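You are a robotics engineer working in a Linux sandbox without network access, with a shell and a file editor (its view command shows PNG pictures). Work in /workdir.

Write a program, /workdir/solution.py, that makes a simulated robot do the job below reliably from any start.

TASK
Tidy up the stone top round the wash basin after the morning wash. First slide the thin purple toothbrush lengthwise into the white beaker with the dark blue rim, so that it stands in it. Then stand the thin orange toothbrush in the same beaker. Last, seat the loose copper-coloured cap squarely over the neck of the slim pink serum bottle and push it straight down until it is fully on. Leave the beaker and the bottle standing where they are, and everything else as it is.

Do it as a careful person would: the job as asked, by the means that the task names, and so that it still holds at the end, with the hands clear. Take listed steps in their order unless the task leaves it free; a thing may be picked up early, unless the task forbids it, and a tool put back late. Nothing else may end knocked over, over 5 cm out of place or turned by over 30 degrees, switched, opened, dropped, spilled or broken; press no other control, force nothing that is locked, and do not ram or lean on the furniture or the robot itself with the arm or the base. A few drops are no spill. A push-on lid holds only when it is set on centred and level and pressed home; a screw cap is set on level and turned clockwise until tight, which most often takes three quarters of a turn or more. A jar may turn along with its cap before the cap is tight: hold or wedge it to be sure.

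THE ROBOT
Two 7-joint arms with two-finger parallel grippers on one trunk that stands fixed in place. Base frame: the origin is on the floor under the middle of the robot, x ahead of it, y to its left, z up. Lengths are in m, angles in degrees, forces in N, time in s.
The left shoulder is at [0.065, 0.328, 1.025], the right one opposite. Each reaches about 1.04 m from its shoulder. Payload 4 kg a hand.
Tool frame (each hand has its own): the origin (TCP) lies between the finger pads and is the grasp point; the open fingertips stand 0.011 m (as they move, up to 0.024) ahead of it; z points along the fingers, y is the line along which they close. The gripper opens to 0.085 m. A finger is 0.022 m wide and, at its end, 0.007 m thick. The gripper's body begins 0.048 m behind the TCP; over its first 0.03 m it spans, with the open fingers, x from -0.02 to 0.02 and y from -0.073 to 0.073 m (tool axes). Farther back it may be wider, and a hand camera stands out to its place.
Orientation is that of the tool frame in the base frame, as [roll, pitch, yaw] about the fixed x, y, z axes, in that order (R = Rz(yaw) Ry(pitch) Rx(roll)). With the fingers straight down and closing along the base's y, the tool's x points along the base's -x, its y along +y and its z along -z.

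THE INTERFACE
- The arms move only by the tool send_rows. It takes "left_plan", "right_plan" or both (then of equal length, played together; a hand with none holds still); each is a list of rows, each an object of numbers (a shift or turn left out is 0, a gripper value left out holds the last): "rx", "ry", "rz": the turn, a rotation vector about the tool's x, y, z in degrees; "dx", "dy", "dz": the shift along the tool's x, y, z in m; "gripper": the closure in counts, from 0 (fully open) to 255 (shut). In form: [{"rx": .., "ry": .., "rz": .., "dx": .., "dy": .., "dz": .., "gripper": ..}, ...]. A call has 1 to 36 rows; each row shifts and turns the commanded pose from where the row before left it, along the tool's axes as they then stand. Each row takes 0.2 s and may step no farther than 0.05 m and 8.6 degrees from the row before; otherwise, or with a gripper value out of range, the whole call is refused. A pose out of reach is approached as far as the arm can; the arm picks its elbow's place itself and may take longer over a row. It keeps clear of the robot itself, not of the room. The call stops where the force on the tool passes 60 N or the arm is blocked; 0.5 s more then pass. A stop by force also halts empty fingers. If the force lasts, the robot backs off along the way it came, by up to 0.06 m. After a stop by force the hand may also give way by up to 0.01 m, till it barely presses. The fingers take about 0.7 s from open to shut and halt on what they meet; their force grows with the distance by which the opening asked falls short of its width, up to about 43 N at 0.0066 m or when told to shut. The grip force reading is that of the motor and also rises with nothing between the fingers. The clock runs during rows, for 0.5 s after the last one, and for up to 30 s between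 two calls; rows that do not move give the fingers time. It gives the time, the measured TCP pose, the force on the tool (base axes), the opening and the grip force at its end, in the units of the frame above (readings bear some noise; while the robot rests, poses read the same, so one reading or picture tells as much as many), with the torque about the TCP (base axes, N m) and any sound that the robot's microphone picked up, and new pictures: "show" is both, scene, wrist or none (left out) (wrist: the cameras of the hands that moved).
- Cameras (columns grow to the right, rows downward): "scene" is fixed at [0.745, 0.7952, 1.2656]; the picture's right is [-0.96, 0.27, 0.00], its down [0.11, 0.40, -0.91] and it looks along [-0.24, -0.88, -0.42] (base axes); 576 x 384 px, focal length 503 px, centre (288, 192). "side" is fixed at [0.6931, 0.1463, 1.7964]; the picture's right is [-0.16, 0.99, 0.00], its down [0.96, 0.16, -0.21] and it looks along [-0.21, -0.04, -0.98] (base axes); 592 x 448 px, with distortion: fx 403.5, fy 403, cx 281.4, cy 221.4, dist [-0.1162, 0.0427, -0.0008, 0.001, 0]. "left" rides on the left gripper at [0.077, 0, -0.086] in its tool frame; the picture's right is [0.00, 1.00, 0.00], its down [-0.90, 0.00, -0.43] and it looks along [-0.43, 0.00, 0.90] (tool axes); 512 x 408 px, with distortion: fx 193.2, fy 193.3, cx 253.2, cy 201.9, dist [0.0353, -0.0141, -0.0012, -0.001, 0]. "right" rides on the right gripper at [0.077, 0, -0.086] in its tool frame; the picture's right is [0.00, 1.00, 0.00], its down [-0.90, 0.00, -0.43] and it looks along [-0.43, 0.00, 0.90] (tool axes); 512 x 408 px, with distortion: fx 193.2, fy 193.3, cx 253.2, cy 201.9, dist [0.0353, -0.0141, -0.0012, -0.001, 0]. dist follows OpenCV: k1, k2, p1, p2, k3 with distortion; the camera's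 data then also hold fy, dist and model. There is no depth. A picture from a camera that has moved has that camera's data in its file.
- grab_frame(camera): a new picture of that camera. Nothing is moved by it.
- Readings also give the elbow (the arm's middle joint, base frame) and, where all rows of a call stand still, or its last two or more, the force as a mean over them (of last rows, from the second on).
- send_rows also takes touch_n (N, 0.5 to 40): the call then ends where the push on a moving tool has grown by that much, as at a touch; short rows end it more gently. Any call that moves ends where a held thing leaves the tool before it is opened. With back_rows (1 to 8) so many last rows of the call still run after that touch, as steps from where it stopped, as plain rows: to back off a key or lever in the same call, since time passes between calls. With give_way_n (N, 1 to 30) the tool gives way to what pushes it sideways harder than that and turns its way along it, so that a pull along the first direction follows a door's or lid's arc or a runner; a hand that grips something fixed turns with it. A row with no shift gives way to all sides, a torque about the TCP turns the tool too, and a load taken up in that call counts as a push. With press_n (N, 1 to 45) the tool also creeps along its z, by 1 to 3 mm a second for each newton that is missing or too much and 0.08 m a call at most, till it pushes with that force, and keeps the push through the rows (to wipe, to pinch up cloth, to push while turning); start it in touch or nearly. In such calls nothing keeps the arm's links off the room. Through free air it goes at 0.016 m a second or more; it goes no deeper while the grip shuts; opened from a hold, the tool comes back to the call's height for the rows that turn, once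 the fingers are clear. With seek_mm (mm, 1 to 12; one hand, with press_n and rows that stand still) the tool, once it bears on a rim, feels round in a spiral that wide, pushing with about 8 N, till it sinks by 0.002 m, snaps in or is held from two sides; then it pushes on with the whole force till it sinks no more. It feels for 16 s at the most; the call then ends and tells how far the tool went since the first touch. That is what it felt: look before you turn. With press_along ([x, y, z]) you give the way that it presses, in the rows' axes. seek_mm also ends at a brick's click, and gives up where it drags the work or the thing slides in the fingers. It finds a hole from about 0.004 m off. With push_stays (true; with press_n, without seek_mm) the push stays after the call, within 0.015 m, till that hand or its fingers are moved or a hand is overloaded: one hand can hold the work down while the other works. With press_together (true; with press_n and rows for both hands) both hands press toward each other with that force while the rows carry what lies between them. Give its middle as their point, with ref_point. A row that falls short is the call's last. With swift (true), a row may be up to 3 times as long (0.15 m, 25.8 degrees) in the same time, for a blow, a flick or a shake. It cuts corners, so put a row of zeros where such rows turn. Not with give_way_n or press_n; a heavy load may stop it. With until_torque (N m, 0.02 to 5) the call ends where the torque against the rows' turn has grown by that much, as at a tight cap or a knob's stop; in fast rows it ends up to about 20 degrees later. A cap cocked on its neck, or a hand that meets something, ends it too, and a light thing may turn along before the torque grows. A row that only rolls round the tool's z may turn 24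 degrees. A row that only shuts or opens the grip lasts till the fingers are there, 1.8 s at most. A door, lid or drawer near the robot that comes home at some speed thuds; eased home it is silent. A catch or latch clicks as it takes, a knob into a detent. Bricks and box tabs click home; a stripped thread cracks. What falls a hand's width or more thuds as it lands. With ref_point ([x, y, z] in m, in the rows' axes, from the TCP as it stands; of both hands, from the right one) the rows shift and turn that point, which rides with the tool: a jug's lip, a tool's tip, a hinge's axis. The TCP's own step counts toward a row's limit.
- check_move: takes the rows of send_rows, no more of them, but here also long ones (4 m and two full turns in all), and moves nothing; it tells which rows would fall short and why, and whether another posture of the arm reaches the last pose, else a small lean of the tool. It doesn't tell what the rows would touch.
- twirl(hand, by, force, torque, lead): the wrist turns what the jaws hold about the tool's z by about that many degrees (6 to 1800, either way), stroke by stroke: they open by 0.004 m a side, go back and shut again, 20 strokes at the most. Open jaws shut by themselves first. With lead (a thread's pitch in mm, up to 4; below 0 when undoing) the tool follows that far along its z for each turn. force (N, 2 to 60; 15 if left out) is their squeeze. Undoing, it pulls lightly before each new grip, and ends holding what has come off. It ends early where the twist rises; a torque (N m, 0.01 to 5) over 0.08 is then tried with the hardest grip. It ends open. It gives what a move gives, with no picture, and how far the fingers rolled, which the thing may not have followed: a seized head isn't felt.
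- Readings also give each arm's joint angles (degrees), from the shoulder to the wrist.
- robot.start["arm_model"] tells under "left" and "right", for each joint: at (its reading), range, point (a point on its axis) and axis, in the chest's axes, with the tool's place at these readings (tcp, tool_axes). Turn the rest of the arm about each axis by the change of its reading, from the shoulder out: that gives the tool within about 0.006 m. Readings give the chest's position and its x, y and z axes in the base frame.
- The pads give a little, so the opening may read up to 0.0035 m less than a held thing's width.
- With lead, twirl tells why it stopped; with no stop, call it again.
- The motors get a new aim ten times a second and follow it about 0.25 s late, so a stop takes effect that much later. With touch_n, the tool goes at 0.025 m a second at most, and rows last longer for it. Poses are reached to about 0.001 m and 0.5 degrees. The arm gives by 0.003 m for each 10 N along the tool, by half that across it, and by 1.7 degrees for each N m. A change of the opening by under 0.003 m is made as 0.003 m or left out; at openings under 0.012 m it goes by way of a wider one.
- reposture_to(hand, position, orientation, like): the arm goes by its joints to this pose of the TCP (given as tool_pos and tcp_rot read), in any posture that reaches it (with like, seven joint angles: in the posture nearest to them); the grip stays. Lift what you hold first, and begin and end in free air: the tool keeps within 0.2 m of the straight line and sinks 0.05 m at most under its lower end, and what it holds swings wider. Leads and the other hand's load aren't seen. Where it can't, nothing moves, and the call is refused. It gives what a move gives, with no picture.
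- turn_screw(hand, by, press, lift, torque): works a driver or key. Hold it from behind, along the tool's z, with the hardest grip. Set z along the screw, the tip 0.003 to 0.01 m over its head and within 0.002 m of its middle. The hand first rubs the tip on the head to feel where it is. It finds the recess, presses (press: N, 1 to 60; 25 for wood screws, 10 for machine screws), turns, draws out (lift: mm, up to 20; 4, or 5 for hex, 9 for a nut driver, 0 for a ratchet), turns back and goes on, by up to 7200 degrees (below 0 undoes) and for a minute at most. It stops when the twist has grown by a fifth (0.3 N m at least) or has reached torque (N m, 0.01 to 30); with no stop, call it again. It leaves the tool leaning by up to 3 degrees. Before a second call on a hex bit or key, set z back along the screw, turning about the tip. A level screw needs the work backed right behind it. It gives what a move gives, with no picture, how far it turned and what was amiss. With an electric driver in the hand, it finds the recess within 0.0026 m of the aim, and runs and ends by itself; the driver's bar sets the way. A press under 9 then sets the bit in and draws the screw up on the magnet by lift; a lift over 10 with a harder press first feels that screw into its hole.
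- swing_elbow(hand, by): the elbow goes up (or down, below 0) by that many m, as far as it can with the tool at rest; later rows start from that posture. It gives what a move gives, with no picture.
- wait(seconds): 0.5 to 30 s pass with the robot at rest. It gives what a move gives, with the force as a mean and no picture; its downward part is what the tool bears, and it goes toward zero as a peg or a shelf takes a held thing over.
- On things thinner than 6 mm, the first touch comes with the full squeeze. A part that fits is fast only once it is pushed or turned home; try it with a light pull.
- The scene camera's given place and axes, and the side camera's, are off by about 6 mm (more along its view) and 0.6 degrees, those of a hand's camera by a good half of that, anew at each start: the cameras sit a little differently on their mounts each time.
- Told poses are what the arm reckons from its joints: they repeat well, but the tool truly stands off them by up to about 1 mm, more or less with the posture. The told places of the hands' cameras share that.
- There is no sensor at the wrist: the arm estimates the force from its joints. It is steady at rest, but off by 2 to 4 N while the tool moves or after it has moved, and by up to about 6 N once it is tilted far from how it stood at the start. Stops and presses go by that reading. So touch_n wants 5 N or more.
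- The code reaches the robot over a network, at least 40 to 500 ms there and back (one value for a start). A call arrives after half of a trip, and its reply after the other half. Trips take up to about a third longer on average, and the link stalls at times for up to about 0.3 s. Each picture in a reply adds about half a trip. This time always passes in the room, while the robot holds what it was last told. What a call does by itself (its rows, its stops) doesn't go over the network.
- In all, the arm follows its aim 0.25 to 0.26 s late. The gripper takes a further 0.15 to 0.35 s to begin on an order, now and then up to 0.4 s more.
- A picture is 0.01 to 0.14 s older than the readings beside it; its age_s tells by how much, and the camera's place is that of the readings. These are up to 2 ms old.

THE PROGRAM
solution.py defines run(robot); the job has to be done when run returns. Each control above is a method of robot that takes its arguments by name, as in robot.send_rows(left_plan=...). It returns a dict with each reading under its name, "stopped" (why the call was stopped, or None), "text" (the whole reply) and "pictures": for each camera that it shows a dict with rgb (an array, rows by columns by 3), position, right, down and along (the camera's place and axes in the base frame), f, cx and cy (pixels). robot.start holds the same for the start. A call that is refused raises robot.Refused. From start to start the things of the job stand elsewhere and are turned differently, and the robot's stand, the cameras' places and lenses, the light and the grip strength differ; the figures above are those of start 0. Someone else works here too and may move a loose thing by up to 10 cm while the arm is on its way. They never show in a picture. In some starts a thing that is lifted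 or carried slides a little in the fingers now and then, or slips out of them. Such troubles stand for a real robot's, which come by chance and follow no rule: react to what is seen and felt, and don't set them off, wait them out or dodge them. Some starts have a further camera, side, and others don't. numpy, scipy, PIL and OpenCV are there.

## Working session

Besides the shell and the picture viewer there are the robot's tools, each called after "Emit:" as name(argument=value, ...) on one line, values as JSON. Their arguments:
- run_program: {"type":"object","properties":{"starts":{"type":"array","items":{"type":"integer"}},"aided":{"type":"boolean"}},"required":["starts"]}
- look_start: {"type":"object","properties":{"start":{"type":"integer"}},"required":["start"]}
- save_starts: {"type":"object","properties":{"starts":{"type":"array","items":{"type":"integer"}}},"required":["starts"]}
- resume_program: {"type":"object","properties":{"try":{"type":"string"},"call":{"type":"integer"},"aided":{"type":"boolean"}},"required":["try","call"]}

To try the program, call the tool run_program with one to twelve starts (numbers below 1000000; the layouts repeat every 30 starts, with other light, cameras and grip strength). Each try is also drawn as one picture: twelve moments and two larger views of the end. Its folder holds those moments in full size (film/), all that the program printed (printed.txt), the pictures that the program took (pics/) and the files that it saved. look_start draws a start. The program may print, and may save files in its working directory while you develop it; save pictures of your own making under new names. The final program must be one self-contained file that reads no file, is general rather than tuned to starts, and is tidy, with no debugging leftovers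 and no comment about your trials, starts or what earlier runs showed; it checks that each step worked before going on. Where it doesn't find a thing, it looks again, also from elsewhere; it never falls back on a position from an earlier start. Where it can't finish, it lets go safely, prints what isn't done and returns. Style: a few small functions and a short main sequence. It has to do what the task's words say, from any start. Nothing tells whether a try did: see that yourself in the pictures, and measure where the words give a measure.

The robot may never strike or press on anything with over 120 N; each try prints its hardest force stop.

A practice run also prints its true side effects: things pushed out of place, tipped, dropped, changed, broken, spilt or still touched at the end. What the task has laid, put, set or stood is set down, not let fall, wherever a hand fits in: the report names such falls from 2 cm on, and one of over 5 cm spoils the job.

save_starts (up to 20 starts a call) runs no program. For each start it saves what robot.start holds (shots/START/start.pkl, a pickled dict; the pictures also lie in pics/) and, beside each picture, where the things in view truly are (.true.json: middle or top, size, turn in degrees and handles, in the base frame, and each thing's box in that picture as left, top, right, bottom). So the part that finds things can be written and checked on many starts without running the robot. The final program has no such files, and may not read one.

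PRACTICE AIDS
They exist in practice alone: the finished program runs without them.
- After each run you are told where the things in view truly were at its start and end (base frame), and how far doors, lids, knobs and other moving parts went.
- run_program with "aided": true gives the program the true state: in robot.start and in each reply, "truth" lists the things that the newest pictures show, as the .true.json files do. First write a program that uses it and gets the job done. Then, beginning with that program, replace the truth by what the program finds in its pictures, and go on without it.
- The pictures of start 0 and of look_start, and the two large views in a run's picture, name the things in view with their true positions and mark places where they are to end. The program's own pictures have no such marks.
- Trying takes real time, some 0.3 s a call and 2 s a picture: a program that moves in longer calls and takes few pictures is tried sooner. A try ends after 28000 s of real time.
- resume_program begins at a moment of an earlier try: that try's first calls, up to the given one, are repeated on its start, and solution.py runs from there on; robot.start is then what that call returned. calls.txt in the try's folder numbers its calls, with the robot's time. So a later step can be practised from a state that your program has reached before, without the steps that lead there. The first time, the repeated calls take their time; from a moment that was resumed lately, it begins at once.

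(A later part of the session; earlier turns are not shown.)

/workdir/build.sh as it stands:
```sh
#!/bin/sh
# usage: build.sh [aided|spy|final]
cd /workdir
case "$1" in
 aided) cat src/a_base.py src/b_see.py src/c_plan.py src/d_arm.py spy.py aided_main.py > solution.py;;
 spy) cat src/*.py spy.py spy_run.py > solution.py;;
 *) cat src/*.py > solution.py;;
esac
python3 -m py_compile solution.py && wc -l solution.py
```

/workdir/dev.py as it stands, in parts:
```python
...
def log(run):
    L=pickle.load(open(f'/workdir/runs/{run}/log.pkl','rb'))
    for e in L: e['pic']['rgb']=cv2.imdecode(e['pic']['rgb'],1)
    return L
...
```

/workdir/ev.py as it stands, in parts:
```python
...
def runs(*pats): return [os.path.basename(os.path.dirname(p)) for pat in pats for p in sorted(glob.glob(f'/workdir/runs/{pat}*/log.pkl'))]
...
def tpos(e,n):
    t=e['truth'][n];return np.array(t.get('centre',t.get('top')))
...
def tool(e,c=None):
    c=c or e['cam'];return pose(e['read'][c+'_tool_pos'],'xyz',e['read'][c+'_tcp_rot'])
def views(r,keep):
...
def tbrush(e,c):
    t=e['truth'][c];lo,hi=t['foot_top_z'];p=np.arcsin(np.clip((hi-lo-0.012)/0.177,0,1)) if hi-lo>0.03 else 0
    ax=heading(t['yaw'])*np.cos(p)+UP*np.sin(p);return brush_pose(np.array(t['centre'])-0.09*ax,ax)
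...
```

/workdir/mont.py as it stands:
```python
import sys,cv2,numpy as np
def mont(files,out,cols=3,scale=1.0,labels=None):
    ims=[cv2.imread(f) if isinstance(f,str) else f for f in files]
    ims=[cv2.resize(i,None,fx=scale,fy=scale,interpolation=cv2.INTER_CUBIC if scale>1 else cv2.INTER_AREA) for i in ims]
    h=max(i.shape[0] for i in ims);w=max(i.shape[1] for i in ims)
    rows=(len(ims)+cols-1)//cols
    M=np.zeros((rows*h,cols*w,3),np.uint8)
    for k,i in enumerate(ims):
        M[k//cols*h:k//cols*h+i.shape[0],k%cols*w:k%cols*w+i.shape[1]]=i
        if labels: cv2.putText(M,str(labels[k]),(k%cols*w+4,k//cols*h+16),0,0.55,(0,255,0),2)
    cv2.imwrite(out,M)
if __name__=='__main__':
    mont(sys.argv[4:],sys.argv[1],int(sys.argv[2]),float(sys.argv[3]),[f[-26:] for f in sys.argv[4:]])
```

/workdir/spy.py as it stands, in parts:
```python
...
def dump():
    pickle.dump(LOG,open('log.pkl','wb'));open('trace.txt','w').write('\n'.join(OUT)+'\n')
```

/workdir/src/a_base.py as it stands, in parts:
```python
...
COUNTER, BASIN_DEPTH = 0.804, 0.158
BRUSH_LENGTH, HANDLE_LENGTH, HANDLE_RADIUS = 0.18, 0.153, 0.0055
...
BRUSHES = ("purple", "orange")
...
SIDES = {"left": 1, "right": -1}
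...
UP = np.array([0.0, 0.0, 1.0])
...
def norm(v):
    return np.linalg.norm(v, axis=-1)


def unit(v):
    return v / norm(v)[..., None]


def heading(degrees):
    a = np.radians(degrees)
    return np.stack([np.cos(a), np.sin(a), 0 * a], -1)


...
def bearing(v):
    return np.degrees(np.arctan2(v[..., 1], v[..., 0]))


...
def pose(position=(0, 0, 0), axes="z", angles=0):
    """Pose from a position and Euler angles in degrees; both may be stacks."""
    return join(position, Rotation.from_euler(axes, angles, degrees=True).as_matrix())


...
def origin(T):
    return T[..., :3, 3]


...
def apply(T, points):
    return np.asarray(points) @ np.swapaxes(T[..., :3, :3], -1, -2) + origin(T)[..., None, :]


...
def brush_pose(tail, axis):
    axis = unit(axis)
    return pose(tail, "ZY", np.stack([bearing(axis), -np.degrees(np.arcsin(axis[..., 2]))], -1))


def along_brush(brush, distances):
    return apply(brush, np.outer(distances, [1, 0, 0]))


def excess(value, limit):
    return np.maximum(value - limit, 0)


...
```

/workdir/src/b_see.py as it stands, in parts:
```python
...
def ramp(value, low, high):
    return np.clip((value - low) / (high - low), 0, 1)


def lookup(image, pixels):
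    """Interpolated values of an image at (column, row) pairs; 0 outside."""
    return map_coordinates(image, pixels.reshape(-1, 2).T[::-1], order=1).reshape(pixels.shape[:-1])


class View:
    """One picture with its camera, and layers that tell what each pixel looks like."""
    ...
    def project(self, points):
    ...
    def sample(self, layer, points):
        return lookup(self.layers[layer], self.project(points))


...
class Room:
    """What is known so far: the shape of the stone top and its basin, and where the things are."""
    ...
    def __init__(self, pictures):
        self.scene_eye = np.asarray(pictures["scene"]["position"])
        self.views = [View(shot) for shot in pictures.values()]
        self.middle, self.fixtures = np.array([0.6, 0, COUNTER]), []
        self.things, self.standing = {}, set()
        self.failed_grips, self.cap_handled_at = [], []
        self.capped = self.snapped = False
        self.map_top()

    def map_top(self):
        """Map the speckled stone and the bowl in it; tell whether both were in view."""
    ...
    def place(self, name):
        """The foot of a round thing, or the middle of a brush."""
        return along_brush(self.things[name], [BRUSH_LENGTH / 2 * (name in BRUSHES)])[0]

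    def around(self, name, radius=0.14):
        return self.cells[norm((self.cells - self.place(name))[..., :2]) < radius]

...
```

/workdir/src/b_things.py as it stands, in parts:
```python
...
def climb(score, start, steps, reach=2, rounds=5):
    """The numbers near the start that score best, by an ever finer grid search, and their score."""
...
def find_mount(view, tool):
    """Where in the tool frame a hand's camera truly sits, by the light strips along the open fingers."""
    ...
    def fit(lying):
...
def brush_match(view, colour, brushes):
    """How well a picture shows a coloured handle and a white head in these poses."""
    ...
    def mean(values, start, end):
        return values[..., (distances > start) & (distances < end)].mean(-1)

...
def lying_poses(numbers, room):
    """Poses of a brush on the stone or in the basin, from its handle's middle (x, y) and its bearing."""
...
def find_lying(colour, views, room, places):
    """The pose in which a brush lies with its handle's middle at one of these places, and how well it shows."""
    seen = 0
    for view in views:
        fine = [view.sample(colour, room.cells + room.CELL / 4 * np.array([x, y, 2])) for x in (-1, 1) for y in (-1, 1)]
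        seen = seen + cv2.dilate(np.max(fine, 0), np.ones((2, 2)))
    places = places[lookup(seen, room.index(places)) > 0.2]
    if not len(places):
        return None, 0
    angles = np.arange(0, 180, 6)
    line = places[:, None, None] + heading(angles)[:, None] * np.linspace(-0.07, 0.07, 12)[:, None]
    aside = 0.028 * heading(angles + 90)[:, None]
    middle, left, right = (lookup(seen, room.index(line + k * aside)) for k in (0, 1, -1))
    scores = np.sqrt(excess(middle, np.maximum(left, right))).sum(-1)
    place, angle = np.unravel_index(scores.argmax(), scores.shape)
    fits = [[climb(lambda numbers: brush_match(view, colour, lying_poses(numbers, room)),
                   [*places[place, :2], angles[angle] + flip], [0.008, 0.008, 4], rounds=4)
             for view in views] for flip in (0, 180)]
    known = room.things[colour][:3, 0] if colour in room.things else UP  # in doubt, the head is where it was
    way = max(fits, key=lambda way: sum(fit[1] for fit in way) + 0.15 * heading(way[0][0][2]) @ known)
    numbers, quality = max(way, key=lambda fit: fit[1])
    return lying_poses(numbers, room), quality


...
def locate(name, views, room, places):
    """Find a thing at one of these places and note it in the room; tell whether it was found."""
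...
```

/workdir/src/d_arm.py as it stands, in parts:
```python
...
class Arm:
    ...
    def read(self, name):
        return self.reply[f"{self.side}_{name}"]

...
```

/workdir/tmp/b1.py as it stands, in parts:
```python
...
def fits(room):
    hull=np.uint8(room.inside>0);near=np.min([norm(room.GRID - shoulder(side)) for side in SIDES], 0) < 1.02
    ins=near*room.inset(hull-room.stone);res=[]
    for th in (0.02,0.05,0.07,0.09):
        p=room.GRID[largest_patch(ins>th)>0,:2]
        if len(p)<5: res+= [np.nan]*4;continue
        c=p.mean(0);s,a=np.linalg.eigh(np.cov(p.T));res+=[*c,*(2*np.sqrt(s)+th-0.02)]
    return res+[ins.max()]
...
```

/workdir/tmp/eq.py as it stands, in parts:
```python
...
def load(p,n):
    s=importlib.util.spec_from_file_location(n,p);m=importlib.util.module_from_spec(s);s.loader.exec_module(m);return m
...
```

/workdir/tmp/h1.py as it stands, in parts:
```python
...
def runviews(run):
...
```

View /workdir/tmp/a.png

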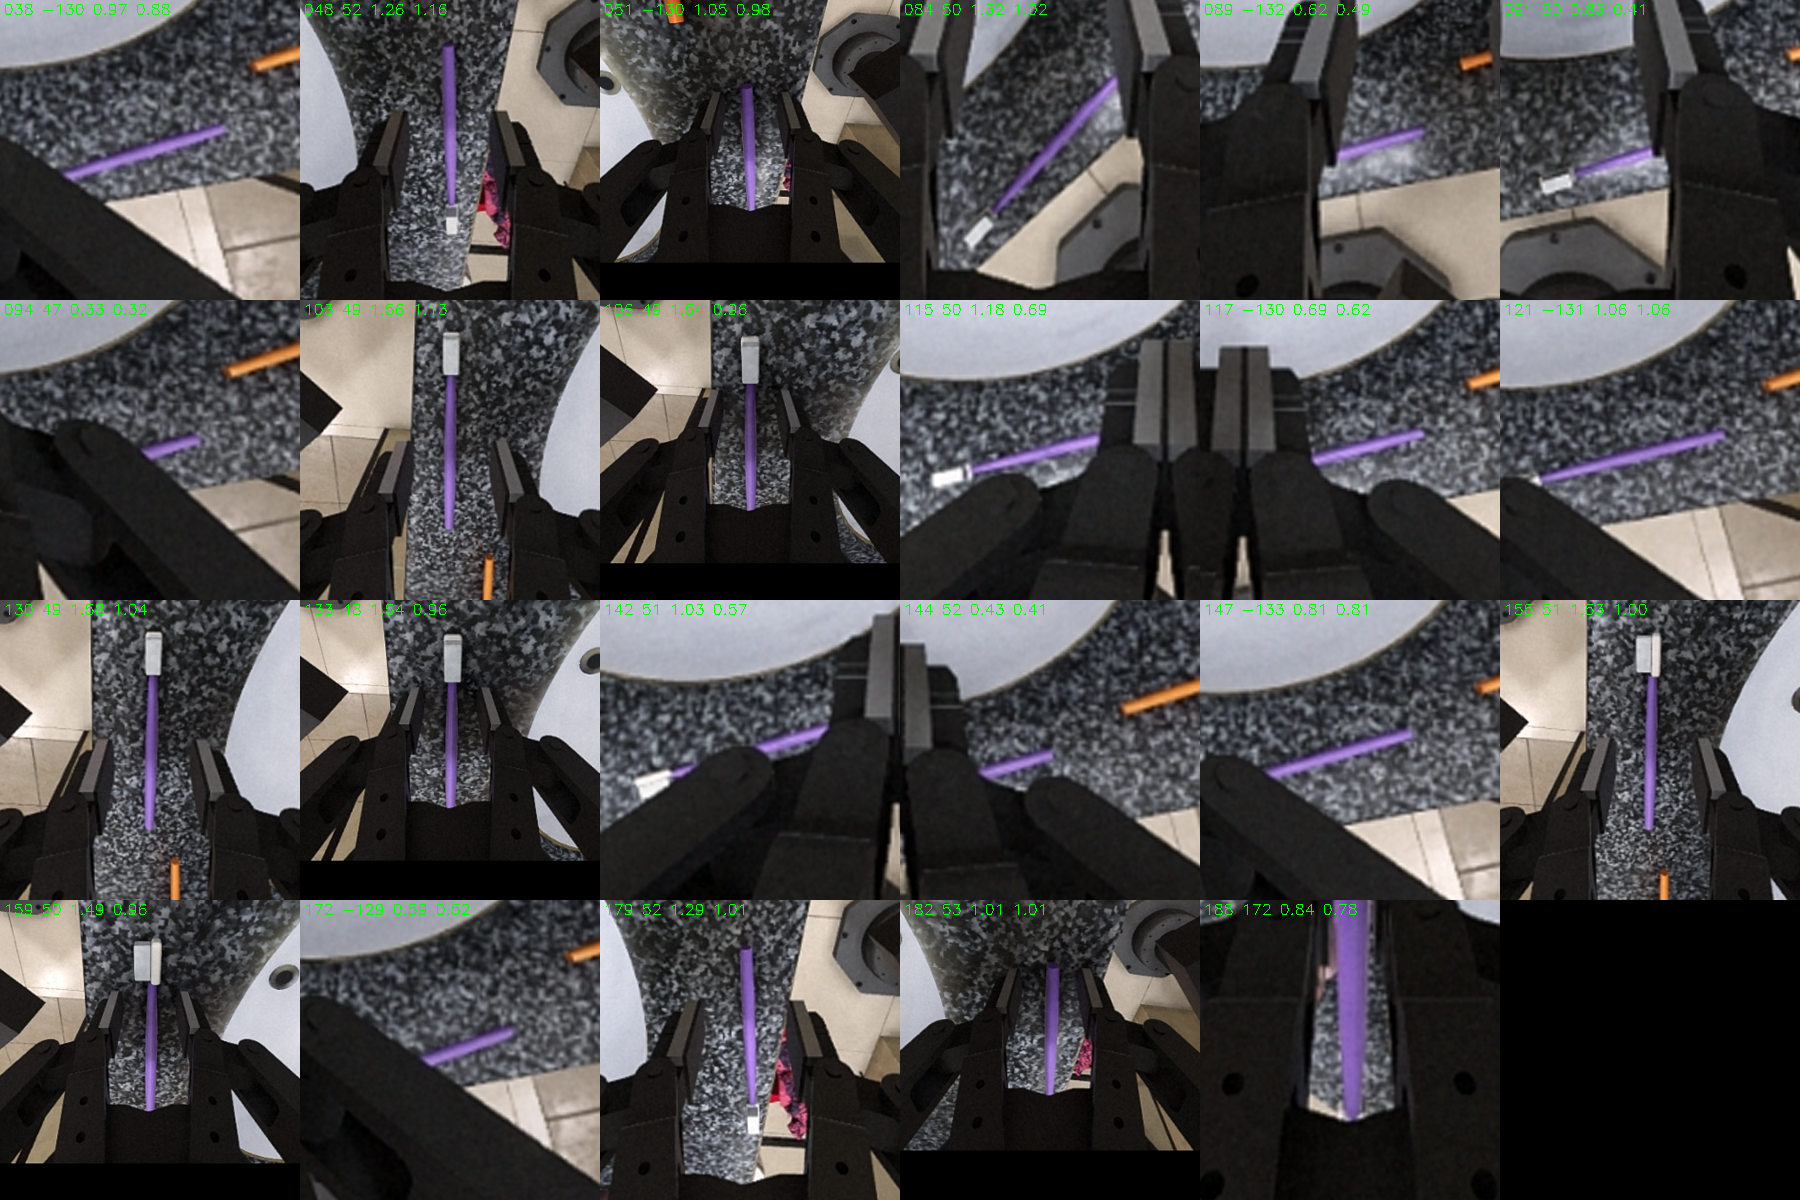

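```bash
cd /workdir && cat > tmp/h2.py <<'E'
# collect hand pictures of lying brushes with truth
import sys;sys.path.insert(0,'/workdir')
from ev import *
import collections
R=runs('009','010','011','013','015','016','017','018','019','020','023','028','029','030','031')
print(len(R))
out=[];tags=collections.Counter()
for r in R:
    try: L=dev.log(r)
    except Exception as x: print(r,x);continue
    if not L: continue
    off={e['cam']:find_mount(View(e['pic']),tool(e)) for e in L[:4] if e['t']==0 and e['cam'] in SIDES}
    for e in L:
        if e['cam'] not in SIDES or e['t']==0: continue
        tags[e['tag']]+=1
        for c in BRUSHES:
            t=e['truth'].get(c)
            if not t or abs(t['t']-e['t'])>0.01 or t['foot_top_z'][1]>0.83: continue
            if not(e['tag'].startswith('survey') or e['tag'].endswith(':'+c)): continue
            B=tbrush(e,c)
            p=dict(e['pic']);p['position']=apply(tool(e),[off[e['cam']]])[0];p['rgb']=cv2.imencode('.png',p['rgb'])[1]
            out.append(dict(run=r,tag=e['tag'],c=c,B=B,pic=p,t=e['t'],tool=tool(e),op=e['read'][e['cam']+'_opening'],truth=t))
print(tags);print(collections.Counter(o['tag'] for o in out))
print(collections.Counter(o['tag'] for o in out if o['truth']['centre'][2]<0.79))
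pickle.dump(out,open('tmp/H.pkl','wb'))
E
python3 tmp/h2.py; ls -la tmp/H.pkl; df -h /workdir | tail -1
```

```text
60
Counter({'survey:': 640, 'look_again:orange': 373, 'look_again:cap': 357, 'inspect_beaker:': 353, 'look_again:purple': 193, 'look_again:bottle': 54, 'inspect_cap:': 46})
Counter({'survey:': 1115, 'look_again:orange': 373, 'look_again:purple': 193})
Counter({'survey:': 100, 'look_again:purple': 29, 'look_again:orange': 19})
-rw-r--r-- 1 agent agent 630881876 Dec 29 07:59 tmp/H.pkl
/dev/vda        252G  5.5G   76G   7% /
```

```bash
cd /workdir && cat > tmp/h3.py <<'E'
import sys;sys.path.insert(0,'/workdir')
from ev import *
H=[h for h in pickle.load(open('tmp/H.pkl','rb')) if h['tag'].startswith('look') and h['truth']['centre'][2]>0.8]
class Flat:
    def rest(s,p): return np.full(p.shape[:-1],COUNTER)
    floor=rest
room=Flat()
res=[]
for h in H:
    p=dict(h['pic']);p['rgb']=cv2.imdecode(p['rgb'],1);v=View(p)
    mid=along_brush(h['B'],[HANDLE_LENGTH/2])[0];b=bearing(h['B'][:3,0])
    if norm((mid-origin(h['tool']))[:2])>0.15: continue
    f=[climb(lambda n:brush_match(v,h['c'],lying_poses(n,room)),[*mid[:2],b+fl],[0.008,0.008,4],rounds=4) for fl in(0,180)]
    h['fit']=f;h['hover']=origin(h['tool'])[2]>0.86;h['toward']=h['tool'][:3,0]@h['B'][:3,0];res.append(h)
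pickle.dump(res,open('tmp/H2.pkl','wb'))
np.set_printoptions(precision=2)
for hov in(True,False):
  for tw in(True,False):
    m=np.array([h['fit'][0][1]-h['fit'][1][1] for h in res if h['hover']==hov and (h['toward']>0)==tw])
    print('hover',hov,'head at camera side',tw,len(m),np.percentile(m,[0,2,10,50,90]) if len(m) else '')
E
time python3 tmp/h3.py
```

```text
hover True head at camera side True 150 [-0.12  0.19  0.39  0.51  0.63]
hover True head at camera side False 149 [-0.02  0.11  0.13  0.15  0.44]
hover False head at camera side True 134 [0.   0.21 0.43 0.57 0.59]
hover False head at camera side False 83 [-0.24 -0.21 -0.18 -0.11  0.39]
real	1m12.023s
user	1m11.526s
sys	0m0.747s
```

```bash
cd /workdir && cat > tmp/h4.py <<'E'
import sys;sys.path.insert(0,'/workdir')
from ev import *
res=pickle.load(open('tmp/H2.pkl','rb'))
def cr(h,size=240):
    p=dict(h['pic']);p['rgb']=cv2.imdecode(p['rgb'],1);v=View(p)
    P=along_brush(h['B'],[0.09])[0];cc=v.project(P);hh=0.12*v.focal[0]/((P-v.eye)@v.axes[2]);k=size/2/hh
    M=np.array([[k,0,size/2-k*cc[0]],[0,k,size/2-k*cc[1]]]);im=cv2.warpAffine(p['rgb'][...,::-1].copy(),M,(size,size),flags=cv2.INTER_CUBIC)
    cv2.putText(im,f"{h['run'][:3]}:{h['run'][9:]} {h['fit'][0][1]:.2f} {h['fit'][1][1]:.2f}",(3,14),0,0.5,(0,255,0));return im
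import collections
print(collections.Counter((h['run'][:3],h['hover'],bool(h['toward']>0)) for h in res))
A=sorted([h for h in res if h['hover'] and h['toward']<0],key=lambda h:h['fit'][0][1]-h['fit'][1][1])
B=sorted([h for h in res if h['hover'] and h['toward']>0],key=lambda h:h['fit'][0][1]-h['fit'][1][1])
mont([cr(h) for h in A[:3]+A[3::10]+B[:6]],'tmp/a.png',6,1)
E
python3 tmp/h4.py
```

```text
Counter({('028', np.True_, False): 120, ('028', np.False_, False): 60, ('031', np.True_, True): 33, ('028', np.True_, True): 32, ('031', np.False_, True): 29, ('028', np.False_, True): 28, ('030', np.True_, True): 24, ('030', np.False_, True): 22, ('020', np.True_, True): 19, ('020', np.False_, True): 18, ('015', np.True_, True): 15, ('015', np.False_, True): 14, ('017', np.True_, True): 11, ('030', np.True_, False): 11, ('015', np.True_, False): 10, ('017', np.False_, True): 9, ('030', np.False_, False): 9, ('016', np.True_, True): 8, ('013', np.True_, True): 7, ('013', np.False_, True): 7, ('015', np.False_, False): 6, ('016', np.False_, True): 6, ('031', np.True_, False): 4, ('031', np.False_, False): 4, ('013', np.True_, False): 2, ('013', np.False_, False): 2, ('020', np.True_, False): 1, ('020', np.False_, False): 1, ('029', np.True_, False): 1, ('029', np.False_, False): 1, ('029', np.True_, True): 1, ('029', np.False_, True): 1})
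```

View /workdir/tmp/a.png

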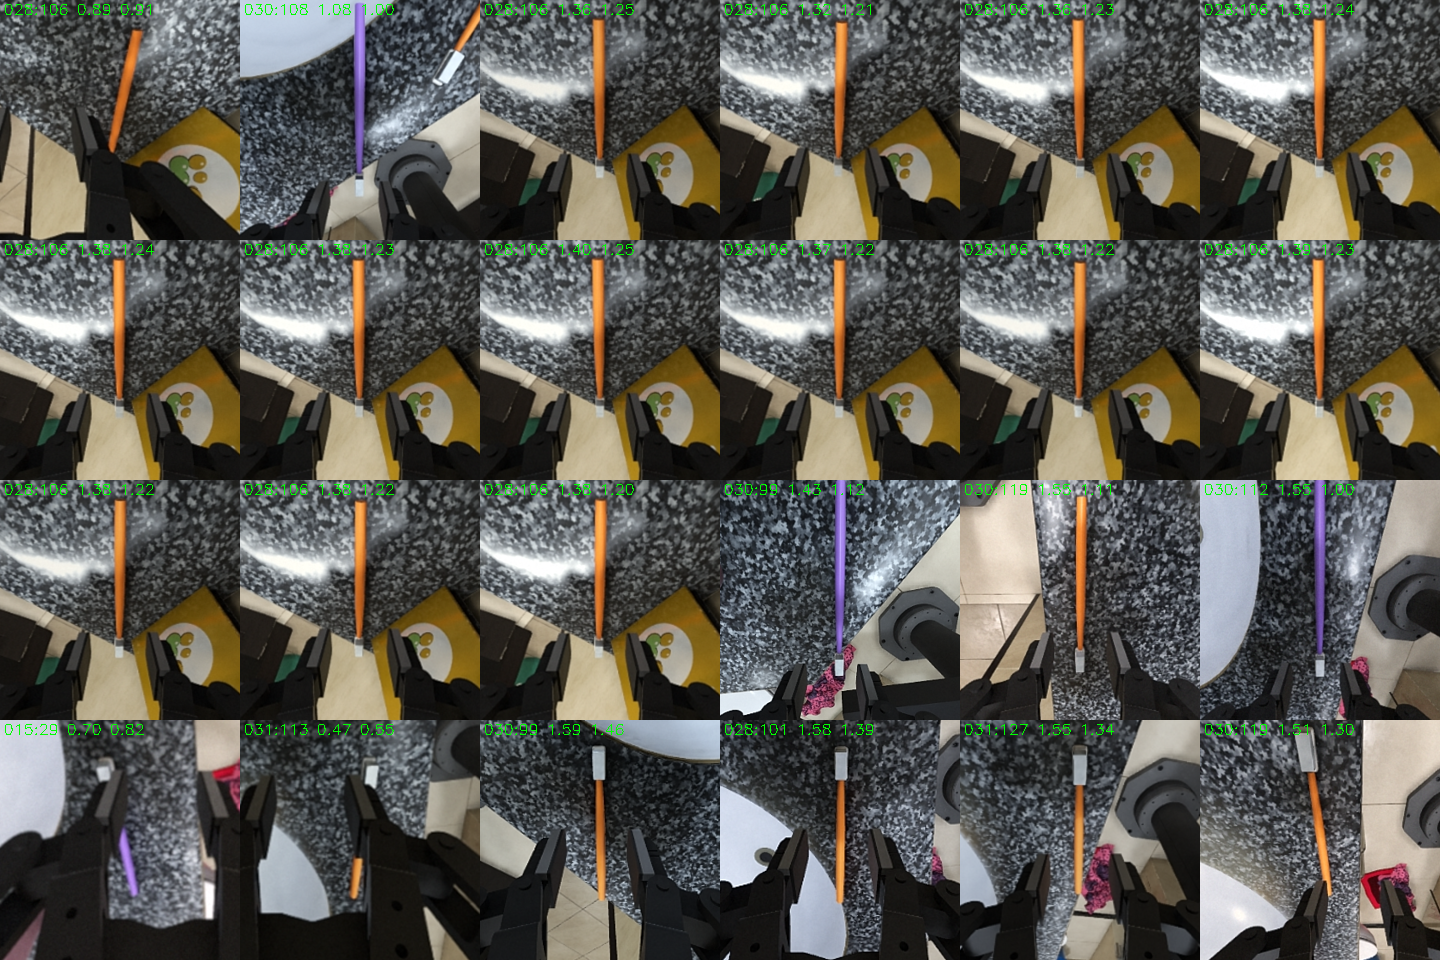

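```bash
cd /workdir && cat > tmp/h5.py <<'E'
# fits both ways for all pictures (survey too), storing strips of each layer along the fitted brush
import sys;sys.path.insert(0,'/workdir')
from ev import *
H=pickle.load(open('tmp/H.pkl','rb'))
class Flat:
    def __init__(s,z): s.z=z
    def rest(s,p): return np.full(p.shape[:-1],COUNTER)
    floor=rest
import collections
n=collections.Counter();res=[]
S=np.arange(-0.04,0.2,0.002);A=np.arange(-0.02,0.0201,0.001)
part=int(sys.argv[1])
for i,h in enumerate(H):
    key=(h['run'],h['tag'],h['c']);n[key]+=1
    if n[key]>8 or i%2!=part: continue
    p=dict(h['pic']);p['rgb']=cv2.imdecode(p['rgb'],1);v=View(p)
    B=h['B'];basin=h['truth']['centre'][2]<0.8
    def poses(nums,fl):
        T=B@pose([HANDLE_LENGTH/2,0,0])@pose(nums*[1,1,0],'z',nums[...,2]+fl)@pose([-HANDLE_LENGTH/2,0,0]) if nums.ndim>1 else poses(nums[None],fl)[0]
        return T
    f=[climb(lambda n:brush_match(v,h['c'],poses(n,fl)),[0,0,0],[0.008,0.008,4],rounds=4) for fl in(0,180)]
    if max(x[1] for x in f)<0.5: continue
    Ts=[poses(x[0],fl) for x,fl in zip(f,(0,180))]
    res.append(dict(run=h['run'],tag=h['tag'],c=h['c'],t=h['t'],basin=basin,q=[x[1] for x in f],T=Ts,pic=h['pic'],tool=h['tool'],B=B))
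pickle.dump(res,open(f'tmp/H3_{part}.pkl','wb'));print(len(res))
E
(python3 tmp/h5.py 0 & python3 tmp/h5.py 1; wait) && cat > tmp/h6.py <<'E'
import sys;sys.path.insert(0,'/workdir')
from ev import *
res=sum((pickle.load(open(f'tmp/H3_{k}.pkl','rb')) for k in(0,1)),[])
S=np.arange(-0.04,0.2,0.002);A=np.arange(-0.02,0.0201,0.001)
for h in res:
    p=dict(h.pop('pic'));p['rgb']=cv2.imdecode(p['rgb'],1);v=View(p)
    h['strips']=[]
    for T in h['T']:
        P=along_brush(T,S);sight=P-v.eye;ac=unit(np.cross(T[:3,0],sight));G=P[:,None]+ac[:,None]*A[:,None]
        h['strips'].append({k:np.float16(v.sample(l,G)) for k,l in(('c',h['c']),('light','light'),('stone','stone'))})
        h['strips'][-1]['rgb']=np.stack([lookup(np.float32(p['rgb'][...,k]),v.project(G)) for k in range(3)],-1).astype(np.uint8)
    h['dist']=norm(along_brush(h['B'],[.09])[0]-v.eye)
    h['kind']='survey' if h['tag'].startswith('survey') else 'hover' if origin(h['tool'])[2]-h['B'][2,3]>0.05 else 'low'
pickle.dump(res,open('tmp/H4.pkl','wb'))
np.set_printoptions(precision=1)
for kind in('survey','hover','low'):
  for c in BRUSHES:
    W=np.array([h['strips'][0]['c'].astype(float).sum(1) for h in res if h['kind']==kind and h['c']==c and not h['basin']])
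    print(kind,c,len(W),np.median(W,0)[16:102:4])
print(S[16:102:4]*1000)
E
python3 tmp/h6.py
```

```text
445
453
survey purple 226 [ 0.   0.  10.4 11.9 12.7 13.4 13.8 13.9 14.2 14.3 14.1 14.3 13.9 13.7 13.6 12.8 12.4 11.6 11.  10.5  2.6  0. ]
survey orange 277 [ 0.   0.5 11.4 13.1 13.4 13.5 14.  14.1 13.9 13.8 13.8 13.9 13.6 13.6 13.4 12.8 12.5 11.8 11.4 10.5  2.9  0. ]
hover purple 87 [ 0.   0.5  9.5 10.1 10.6 11.  11.8 11.9 11.6 11.6 11.5 11.6 11.4 11.3 11.  10.6 10.   9.6  8.9  8.4  1.3  0. ]
hover orange 97 [ 0.   0.3  9.5 10.3 10.7 11.2 11.4 11.7 11.7 11.6 11.6 11.5 11.3 11.3 11.2 10.7 10.2  9.7  9.1  8.5  3.1  0. ]
low purple 74 [ 0.   0.   0.   0.   8.   9.4  9.8 10.4 10.3 10.1 10.  10.   9.9  9.7  9.5  9.2  8.7  7.9  7.4  6.9  0.1  0. ]
low orange 82 [ 0.   0.   0.   6.9  8.8  9.7 10.1 10.5 10.5 10.6 10.3 10.3 10.3 10.  10.   9.5  8.9  8.2  7.7  7.1  1.7  0. ]
[ -8.   0.   8.  16.  24.  32.  40.  48.  56.  64.  72.  80.  88.  96. 104. 112. 120. 128. 136. 144. 152. 160.]
```

```bash
cd /workdir && cat > tmp/h7.py <<'E'
import sys;sys.path.insert(0,'/workdir')
from ev import *
res=pickle.load(open('tmp/H4.pkl','rb'))
S=np.arange(-0.04,0.2,0.002);A=np.arange(-0.02,0.0201,0.001)
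def seg(a,b): return (S>=a)&(S<=b)
def ac(a,b): return (np.abs(A)>=a-1e-6)&(np.abs(A)<=b+1e-6)
def feats(s):
    c,l,st=(s[k].astype(float) for k in('c','light','stone'))
    b=np.exp(l/2)-0.1
    neck=c[seg(.133,.15)][:,ac(0,.002)].mean()
    H=seg(.157,.178)
    head=b[H][:,ac(0,.002)]
    wide=c[:,ac(0,.008)].sum(1)
    return dict(neck=neck,white=head.mean(),wmin=np.percentile(head,20),stone=st[H][:,ac(0,.002)].mean()+.25,
      rough=np.abs(np.diff(l[H][:,ac(0,.003)],axis=0)).mean()+np.abs(np.diff(l[H][:,ac(0,.003)],axis=1)).mean(),
      taper=wide[seg(.015,.045)].mean()-wide[seg(.108,.138)].mean())
for h in res: h['f']=[feats(s) for s in h['strips']]
np.set_printoptions(precision=2)
if __name__=='__main__':
  for basin in(False,True):
   for kind in('survey','hover','low'):
    R=[h for h in res if h['kind']==kind and h['basin']==basin]
    print(kind,basin,len(R),'q diff',np.percentile([h['q'][0]-h['q'][1] for h in R],[0,2,10,50]))
    for k in R[0]['f'][0]:
        a=[np.percentile([h['f'][w][k] for h in R if h['f'][w]['neck']>0.5] or [0],[0,5,50,95,100]) for w in(0,1)]
        print('   ',k,'right',a[0],'wrong',a[1])
E
python3 tmp/h7.py
```

```text
survey False 503 q diff [-0.3  -0.1   0.06  0.43]
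    neck right [0.51 0.94 1.   1.   1.  ] wrong [0.54 0.67 0.95 1.   1.  ]
    white right [0.14 0.61 0.79 0.89 0.96] wrong [0.17 0.25 0.4  0.72 0.9 ]
    wmin right [0.13 0.51 0.72 0.86 0.94] wrong [0.16 0.22 0.35 0.67 0.9 ]
    stone right [0.   0.65 1.   1.   1.  ] wrong [0. 0. 1. 1. 1.]
    rough right [0.   0.07 0.11 0.18 0.35] wrong [0.   0.03 0.1  0.2  0.34]
    taper right [-15.36  -9.07   0.84   3.4   13.21] wrong [-15.88 -10.09  -0.82   1.41  13.6 ]
hover False 184 q diff [-0.12  0.11  0.31  0.49]
    neck right [0.81 1.   1.   1.   1.  ] wrong [0.65 0.75 0.98 1.   1.  ]
    white right [0.19 0.6  0.81 1.04 1.06] wrong [0.23 0.3  0.45 0.89 1.06]
    wmin right [0.18 0.5  0.79 1.01 1.04] wrong [0.08 0.21 0.39 0.9  1.06]
    stone right [0.   0.   0.1  0.53 1.  ] wrong [0.   0.02 1.   1.   1.  ]
    rough right [0.04 0.05 0.08 0.2  0.24] wrong [0.   0.02 0.18 0.52 0.72]
    taper right [-10.79  -2.66   0.97   2.07   2.53] wrong [-11.88  -2.1   -1.26   0.26   1.41]
low False 156 q diff [-0.26 -0.05  0.31  0.55]
    neck right [0.59 0.99 1.   1.   1.  ] wrong [0.52 0.61 0.97 1.   1.  ]
    white right [0.11 0.5  0.77 1.04 1.14] wrong [0.05 0.06 0.11 0.9  1.04]
    wmin right [0.06 0.32 0.74 1.01 1.03] wrong [0.04 0.06 0.1  0.9  1.04]
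    stone right [0.   0.   0.   0.3  0.81] wrong [0. 0. 0. 1. 1.]
    rough right [0.03 0.04 0.08 0.27 0.62] wrong [0.   0.01 0.03 0.57 0.77]
    taper right [-10.64  -8.33  -0.1    2.07   2.49] wrong [-8.23 -6.72 -2.06  0.2   7.62]
survey True 25 q diff [-0.01 -0.01 -0.01  0.  ]
    neck right [0.5  0.52 0.6  0.7  0.72] wrong [0.68 0.69 0.74 0.78 0.78]
    white right [0.91 0.91 0.93 0.94 0.94] wrong [0.93 0.93 0.96 0.98 0.99]
    wmin right [0.89 0.9  0.92 0.92 0.92] wrong [0.92 0.92 0.95 0.97 0.98]
    stone right [0.   0.   0.26 0.67 0.75] wrong [0. 0. 0. 0. 0.]
    rough right [0.03 0.03 0.03 0.04 0.04] wrong [0.01 0.01 0.01 0.01 0.01]
    taper right [-1.1  -1.    0.45  1.11  1.19] wrong [-0.37 -0.25  0.71  1.63  1.72]
hover True 17 q diff [0.02 0.02 0.02 0.15]
    neck right [0.56 0.63 0.99 1.   1.  ] wrong [0.62 0.64 0.99 1.   1.  ]
    white right [0.51 0.53 0.86 2.15 2.26] wrong [0.3  0.58 1.08 2.2  2.31]
    wmin right [0.45 0.5  0.84 2.12 2.21] wrong [0.09 0.52 1.07 2.17 2.26]
    stone right [0.   0.   0.09 0.19 0.28] wrong [0.   0.   0.   0.06 0.25]
    rough right [0.03 0.03 0.08 0.13 0.17] wrong [0.   0.   0.02 0.1  0.29]
    taper right [-1.53 -1.22  0.02  3.19  3.25] wrong [-2.2  -1.86  0.04  2.18  3.41]
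low True 13 q diff [-0.07 -0.06 -0.    0.13]
    neck right [0.86 0.89 0.98 1.   1.  ] wrong [0.62 0.63 0.99 1.   1.  ]
    white right [0.42 0.43 0.72 1.15 1.18] wrong [0.12 0.12 0.26 0.79 0.9 ]
    wmin right [0.4  0.4  0.67 1.12 1.15] wrong [0.12 0.12 0.23 0.65 0.9 ]
    stone right [0.   0.   0.01 0.13 0.15] wrong [0.   0.   0.   0.55 0.75]
    rough right [0.04 0.07 0.14 0.2  0.22] wrong [0.   0.01 0.03 0.26 0.4 ]
    taper right [-4.93 -4.1   0.01  2.19  3.2 ] wrong [-3.21 -2.83 -0.92  0.04  0.49]
```

```bash
cd /workdir && cat > tmp/h8.py <<'E'
import sys;sys.path.insert(0,'/workdir');sys.path.insert(0,'/workdir/tmp')
from ev import *
import h1
res=sum((pickle.load(open(f'tmp/H3_{k}.pkl','rb')) for k in(0,1)),[])
for h in res: h['kind']='survey' if h['tag'].startswith('survey') else 'hover' if origin(h['tool'])[2]-h['B'][2,3]>0.05 else 'low'
res.sort(key=lambda h:h['q'][0]-h['q'][1])
sub=[]
for kind in('survey','hover','low'):
    R=[h for h in res if h['kind']==kind and not h['basin']];sub+=R[:30]+R[30::len(R)//12]
sub+=[h for h in res if h['basin'] and h['kind']!='survey']
for h in sub:
    p=dict(h['pic']);p['rgb']=cv2.imdecode(p['rgb'],1);h['v']=View(p);del h['pic']
start,get=h1.runviews('036_start204')
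for f,kind,mid,b in(('038','survey',(.279,-.544),50),('048','hover',(.279,-.543),52),('051','low',(.277,-.544),50),('172','survey',(.287,-.531),51),('179','hover',(.291,-.521),52),('182','low',(.286,-.529),53),('121','survey',(.295,-.551),50),('117','survey',(.295,-.55),50)):
    sub.append(dict(run='204:'+f,kind=kind,c='purple',basin=False,v=get(f+'_right'),B=brush_pose(np.r_[mid,COUNTER+HANDLE_RADIUS]-heading(b)*HANDLE_LENGTH/2,heading(b))))
def make(lo,hi,gain):
  def bm(view, colour, brushes):
    distances = np.arange(-0.018, BRUSH_LENGTH, 0.004)
    points = along_brush(brushes, distances)
    sight = points - view.eye
    across = unit(np.cross(brushes[..., None, :3, 0], sight))
    flank = across * (0.008 + 2 * norm(sight) / view.focal[0])[..., None]
    def ridge(layer):
        inside = view.sample(layer, points + 0.002 * across) + view.sample(layer, points - 0.002 * across)
        return (inside - view.sample(layer, points + flank) - view.sample(layer, points - flank)) / 2
    def mean(values, start, end):
        return values[..., (distances > start) & (distances < end)].mean(-1)
    tinted, light = ridge(colour), np.tanh(gain*ridge("light"))
    if lo: light=np.minimum(light,ramp(view.sample('light',points),2*np.log(lo+.1),2*np.log(hi+.1))*(view.sample('light',points)!=0))
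    neck = mean(excess(tinted, 0), HANDLE_LENGTH - 0.02, HANDLE_LENGTH)
    head = mean(light - 2 * excess(tinted, 0), HANDLE_LENGTH, 1)
    return mean(tinted, 0, HANDLE_LENGTH) - 0.15 * mean(excess(tinted, 0), -1, 0) + 0.6 * head * neck
  return bm
np.set_printoptions(precision=2)
for args in eval(sys.argv[1]):
    bm=make(*args);print('==',args)
    for h in sub:
        B=h['B']
        def poses(nums,fl): return B@pose([HANDLE_LENGTH/2,0,0])@pose(nums*[1,1,0],'z',nums[...,2]+fl)@pose([-HANDLE_LENGTH/2,0,0])
        f=[climb(lambda n:bm(h['v'],h['c'],poses(n,fl)),[0,0,0],[0.008,0.008,4],rounds=4) for fl in(0,180)]
        h['m']=f[0][1]-f[1][1];h['e']=f[0][0][0]
    for basin in(False,True):
      for kind in('survey','hover','low'):
        R=[h for h in sub if h['kind']==kind and h['basin']==basin and not h['run'].startswith('204')]
        if R: print(kind,basin,np.sort([h['m'] for h in R])[:16],round(float(np.median([h['m'] for h in R])),2),'err',np.percentile([abs(h['e'])*1000 for h in R],[50,90]))
    print([(h['run'][4:],round(float(h['m']),2)) for h in sub[-8:]])
E
(python3 tmp/h8.py "[(0,0,1),(.35,.6,1)]" > tmp/a.txt & python3 tmp/h8.py "[(.42,.62,1.5),(.45,.7,2)]" > tmp/b.txt; wait); cat tmp/a.txt tmp/b.txt
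```

```text
== (0, 0, 1)
survey False [-0.3  -0.21 -0.19 -0.16 -0.16 -0.13 -0.12 -0.12 -0.12 -0.11 -0.1  -0.09 -0.09 -0.09 -0.08 -0.08] -0.01 err [ 9.5 26.5]
hover False [-0.12 -0.07 -0.02  0.08  0.12  0.14  0.16  0.17  0.18  0.18  0.19  0.19  0.2   0.22  0.22  0.25] 0.34 err [1. 7.]
low False [-0.26 -0.1  -0.06 -0.06  0.01  0.13  0.21  0.22  0.23  0.23  0.26  0.28  0.28  0.28  0.3   0.31] 0.34 err [2.  5.2]
hover True [0.02 0.02 0.02 0.05 0.06 0.06 0.1  0.13 0.15 0.16 0.18 0.19 0.19 0.2  0.26 0.29] 0.15 err [1.  3.8]
low True [-0.07 -0.01  0.04  0.09  0.1   0.12  0.13  0.13  0.13  0.15  0.22  0.24  0.38] 0.13 err [ 1.  11.4]
[('038', -0.08), ('048', 0.11), ('051', -0.07), ('172', -0.07), ('179', 0.28), ('182', 0.01), ('121', -0.0), ('117', -0.06)]
== (0.35, 0.6, 1)
survey False [-0.16 -0.15 -0.13 -0.11 -0.1  -0.09 -0.09 -0.07 -0.03 -0.03 -0.02 -0.02 -0.01 -0.01 -0.   -0.  ] 0.0 err [ 9.5 26.5]
hover False [-0.12 -0.02  0.    0.01  0.03  0.04  0.07  0.08  0.11  0.12  0.12  0.16  0.18  0.19  0.19  0.2 ] 0.31 err [1. 4.]
low False [-0.3  -0.06 -0.06 -0.04 -0.    0.12  0.18  0.18  0.23  0.24  0.25  0.25  0.26  0.27  0.28  0.28] 0.29 err [2.  5.2]
hover True [0.02 0.02 0.02 0.06 0.06 0.09 0.1  0.13 0.15 0.16 0.18 0.19 0.19 0.2  0.26 0.29] 0.15 err [1.  3.8]
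low True [-0.07  0.02  0.04  0.08  0.1   0.1   0.12  0.13  0.13  0.17  0.2   0.22  0.4 ] 0.12 err [ 1.  11.4]
[('038', -0.08), ('048', 0.25), ('051', 0.02), ('172', -0.07), ('179', 0.34), ('182', 0.01), ('121', -0.04), ('117', -0.05)]
== (0.42, 0.62, 1.5)
survey False [-0.24 -0.19 -0.16 -0.14 -0.12 -0.11 -0.06 -0.03 -0.01 -0.01 -0.01 -0.01 -0.01 -0.   -0.   -0.  ] 0.0 err [ 8.  21.9]
hover False [-0.09 -0.02  0.    0.    0.01  0.03  0.07  0.08  0.08  0.09  0.1   0.1   0.12  0.13  0.16  0.26] 0.34 err [1. 4.]
low False [-0.35 -0.07 -0.02 -0.02 -0.    0.12  0.14  0.19  0.2   0.2   0.22  0.25  0.27  0.27  0.27  0.27] 0.3 err [2. 6.]
hover True [0.03 0.03 0.05 0.09 0.1  0.14 0.17 0.19 0.21 0.23 0.23 0.23 0.26 0.26 0.34 0.35] 0.21 err [1.  4.2]
low True [-0.08 -0.01  0.05  0.06  0.1   0.14  0.14  0.14  0.17  0.19  0.2   0.25  0.5 ] 0.14 err [ 2.  11.4]
[('038', -0.06), ('048', 0.34), ('051', 0.03), ('172', -0.05), ('179', 0.46), ('182', 0.04), ('121', -0.04), ('117', 0.0)]
== (0.45, 0.7, 2)
survey False [-0.3  -0.23 -0.17 -0.14 -0.1  -0.08 -0.03 -0.02 -0.02 -0.02 -0.01 -0.01 -0.01 -0.   -0.    0.  ] 0.0 err [ 8. 21.]
hover False [-0.03 -0.03 -0.02  0.    0.    0.01  0.02  0.03  0.03  0.07  0.14  0.16  0.17  0.18  0.2   0.22] 0.33 err [1. 4.]
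low False [-0.31 -0.1  -0.02 -0.    0.04  0.07  0.09  0.1   0.15  0.16  0.18  0.19  0.21  0.22  0.23  0.26] 0.28 err [2. 6.]
hover True [0.05 0.05 0.07 0.13 0.13 0.17 0.18 0.2  0.23 0.24 0.25 0.29 0.29 0.3  0.32 0.33] 0.23 err [2.  4.2]
low True [-0.09 -0.01  0.01  0.04  0.06  0.1   0.13  0.14  0.19  0.2   0.23  0.32  0.56] 0.13 err [ 4.  12.6]
[('038', 0.01), ('048', 0.37), ('051', 0.03), ('172', -0.01), ('179', 0.52), ('182', 0.05), ('121', -0.08), ('117', -0.0)]
```

```bash
cd /workdir && cp -r src tmp/src_v8 && cat sub.py && grep -n "in doubt" src/*.py && python3 - <<'E'
from sub import sub
import glob
f=[x for x in glob.glob('src/*.py') if 'in doubt' in open(x).read()][0][4:]
sub(f,('''    known = room.things[colour][:3, 0] if colour in room.things else UP  # in doubt, the head is where it was
    way = max(fits, key=lambda way: sum(fit[1] for fit in way) + 0.15 * heading(way[0][0][2]) @ known)
    numbers, quality = max(way, key=lambda fit: fit[1])
''','''    known = room.things[colour][:3, 0] * room.head_lead[colour] / 2 if colour in room.things else UP
    totals = [sum(fit[1] for fit in way) + heading(way[0][0][2]) @ known for way in fits]
    room.head_lead[colour] = min(np.ptp(totals), 0.3)  # the head is where it was, as surely as it was seen there
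    numbers, quality = max(fits[np.argmax(totals)], key=lambda fit: fit[1])
'''))
f=[x for x in glob.glob('src/*.py') if 'self.things, self.standing = {}, set()' in open(x).read()][0][4:]
sub(f,('self.things, self.standing = {}, set()','self.things, self.head_lead, self.standing = {}, {}, set()'))
E
cat > tmp/h9.py <<'E'
import sys;sys.path.insert(0,'/workdir');sys.path.insert(0,'/workdir/tmp')
from ev import *
import h1
start,get=h1.runviews('036_start204')
room=Room(start);room.views+=[get(f) for f in('007_right','011_right','014_right')];room.map_top()
for seq in(['029 031 034 036 038','048'],['163 165 167 170 172','179'],['084 087 089 091 094','103','106'],['007 011 014','019','023']):
    room.things.pop('purple',None)
    for i,g in enumerate(seq):
        ok=locate('purple',[get(f+'_right') for f in g.split()],room,room.around('purple') if i else room.top)
        print(g,ok,round(bearing(room.things['purple'][:3,0])),round(float(room.head_lead['purple']),2))
E
python3 tmp/h9.py
```

```text
def sub(f,*pairs):
    s=open('/workdir/src/'+f).read()
    for a,b in pairs:
        assert s.count(a)==1,(f,a,s.count(a))
        s=s.replace(a,b)
    open('/workdir/src/'+f,'w').write(s)
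src/b_things.py:185:    known = room.things[colour][:3, 0] if colour in room.things else UP  # in doubt, the head is where it was
029 031 034 036 038 True -130 0.29
048 True -130 0.19
163 165 167 170 172 True -129 0.05
179 True 52 0.23
084 087 089 091 094 True 50 0.3
103 True 49 0.3
106 True 49 0.3
007 011 014 True 55 0.3
019 True 54 0.3
023 True 54 0.3
```

```bash
cd /workdir && python3 - <<'E'
from sub import sub
sub('b_things.py',('totals = [sum(fit[1] for fit in way) + heading','totals = [np.mean([fit[1] for fit in way]) + heading'))
E
python3 tmp/h9.py; cat > tmp/h10.py <<'E'
# replay every logged survey/look sequence through locate(); count head/tail errors
import sys;sys.path.insert(0,'/workdir')
from ev import *
import itertools
R=runs('013','015','016','017','020','029','030','031')+['028_start106']
part=int(sys.argv[1]);n=bad=0
for r in R[part::2]:
    L=views(r,lambda e:True)
    room=Room({e['cam']:e['pic'] for e,v in L if e['t']==0})
    first=True;k=0
    for tag,g in itertools.groupby([x for x in L if x[0]['t']>0],key=lambda x:x[0]['tag']):
        g=list(g)
        if tag.startswith('survey'):
            room.views+=[v for e,v in g];room.map_top()
            jobs=[(c,g,room.top) for c in BRUSHES]
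        elif tag.startswith('look_again') and tag[11:] in BRUSHES: jobs=[(tag[11:],[x],None) for x in g[:6]]
        else: continue
        for c,gg,places in jobs:
            e=gg[-1][0]
            if e['truth'][c]['foot_top_z'][1]>0.83: continue
            if places is None and c not in room.things: continue
            if places is not None and c in room.things and norm(room.place(c)-tpos(e,c))>0.02: del room.things[c]
            if places is None and norm(room.place(c)-tpos(e,c))>0.11: room.things[c]=tbrush(e,c)
            ok=locate(c,[v for e,v in gg],room,room.around(c) if places is None else places)
            if ok:
                n+=1
                if room.things[c][:3,0]@tbrush(e,c)[:3,0]<0: bad+=1;print(r,tag,c,e['t'],'z',tpos(e,c)[2],'lead',round(float(room.head_lead[c]),2),flush=True)
        k+=1
        if k>14: break
print(n,bad)
E
(timeout 560 python3 tmp/h10.py 0 > tmp/a.txt 2>&1 & timeout 560 python3 tmp/h10.py 1 > tmp/b.txt 2>&1; wait); cat tmp/a.txt tmp/b.txt
```

```text
029 031 034 036 038 True -130 0.06
048 True 52 0.04
163 165 167 170 172 True -129 0.01
179 True 52 0.27
084 087 089 091 094 True 50 0.17
103 True 49 0.3
106 True 49 0.3
007 011 014 True 55 0.14
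019 True 54 0.3
023 True 54 0.3
300 0
016_start2 survey: purple 72.2 z 0.657 lead 0.01
017_start7 survey: purple 97.9 z 0.66 lead 0.01
017_start7 look_again:purple purple 131.1 z 0.66 lead 0.02
017_start7 look_again:purple purple 143.3 z 0.66 lead 0.01
017_start7 survey: orange 242.0 z 0.659 lead 0.01
017_start7 look_again:orange orange 276.3 z 0.659 lead 0.01
199 6
```

```bash
cd /workdir && ./build.sh final && awk 'length>120' solution.py | wc -l && diff tmp/solution_final_036.py solution.py; rm tmp/H.pkl tmp/H2.pkl
```

```text
1233 solution.py
0
299c299
<         self.things, self.standing = {}, set()
---
>         self.things, self.head_lead, self.standing = {}, {}, set()
564,566c564,567
<     known = room.things[colour][:3, 0] if colour in room.things else UP  # in doubt, the head is where it was
<     way = max(fits, key=lambda way: sum(fit[1] for fit in way) + 0.15 * heading(way[0][0][2]) @ known)
<     numbers, quality = max(way, key=lambda fit: fit[1])
---
>     known = room.things[colour][:3, 0] * room.head_lead[colour] / 2 if colour in room.things else UP
>     totals = [np.mean([fit[1] for fit in way]) + heading(way[0][0][2]) @ known for way in fits]
>     room.head_lead[colour] = min(np.ptp(totals), 0.3)  # the head is where it was, as surely as it was seen there
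>     numbers, quality = max(fits[np.argmax(totals)], key=lambda fit: fit[1])
```

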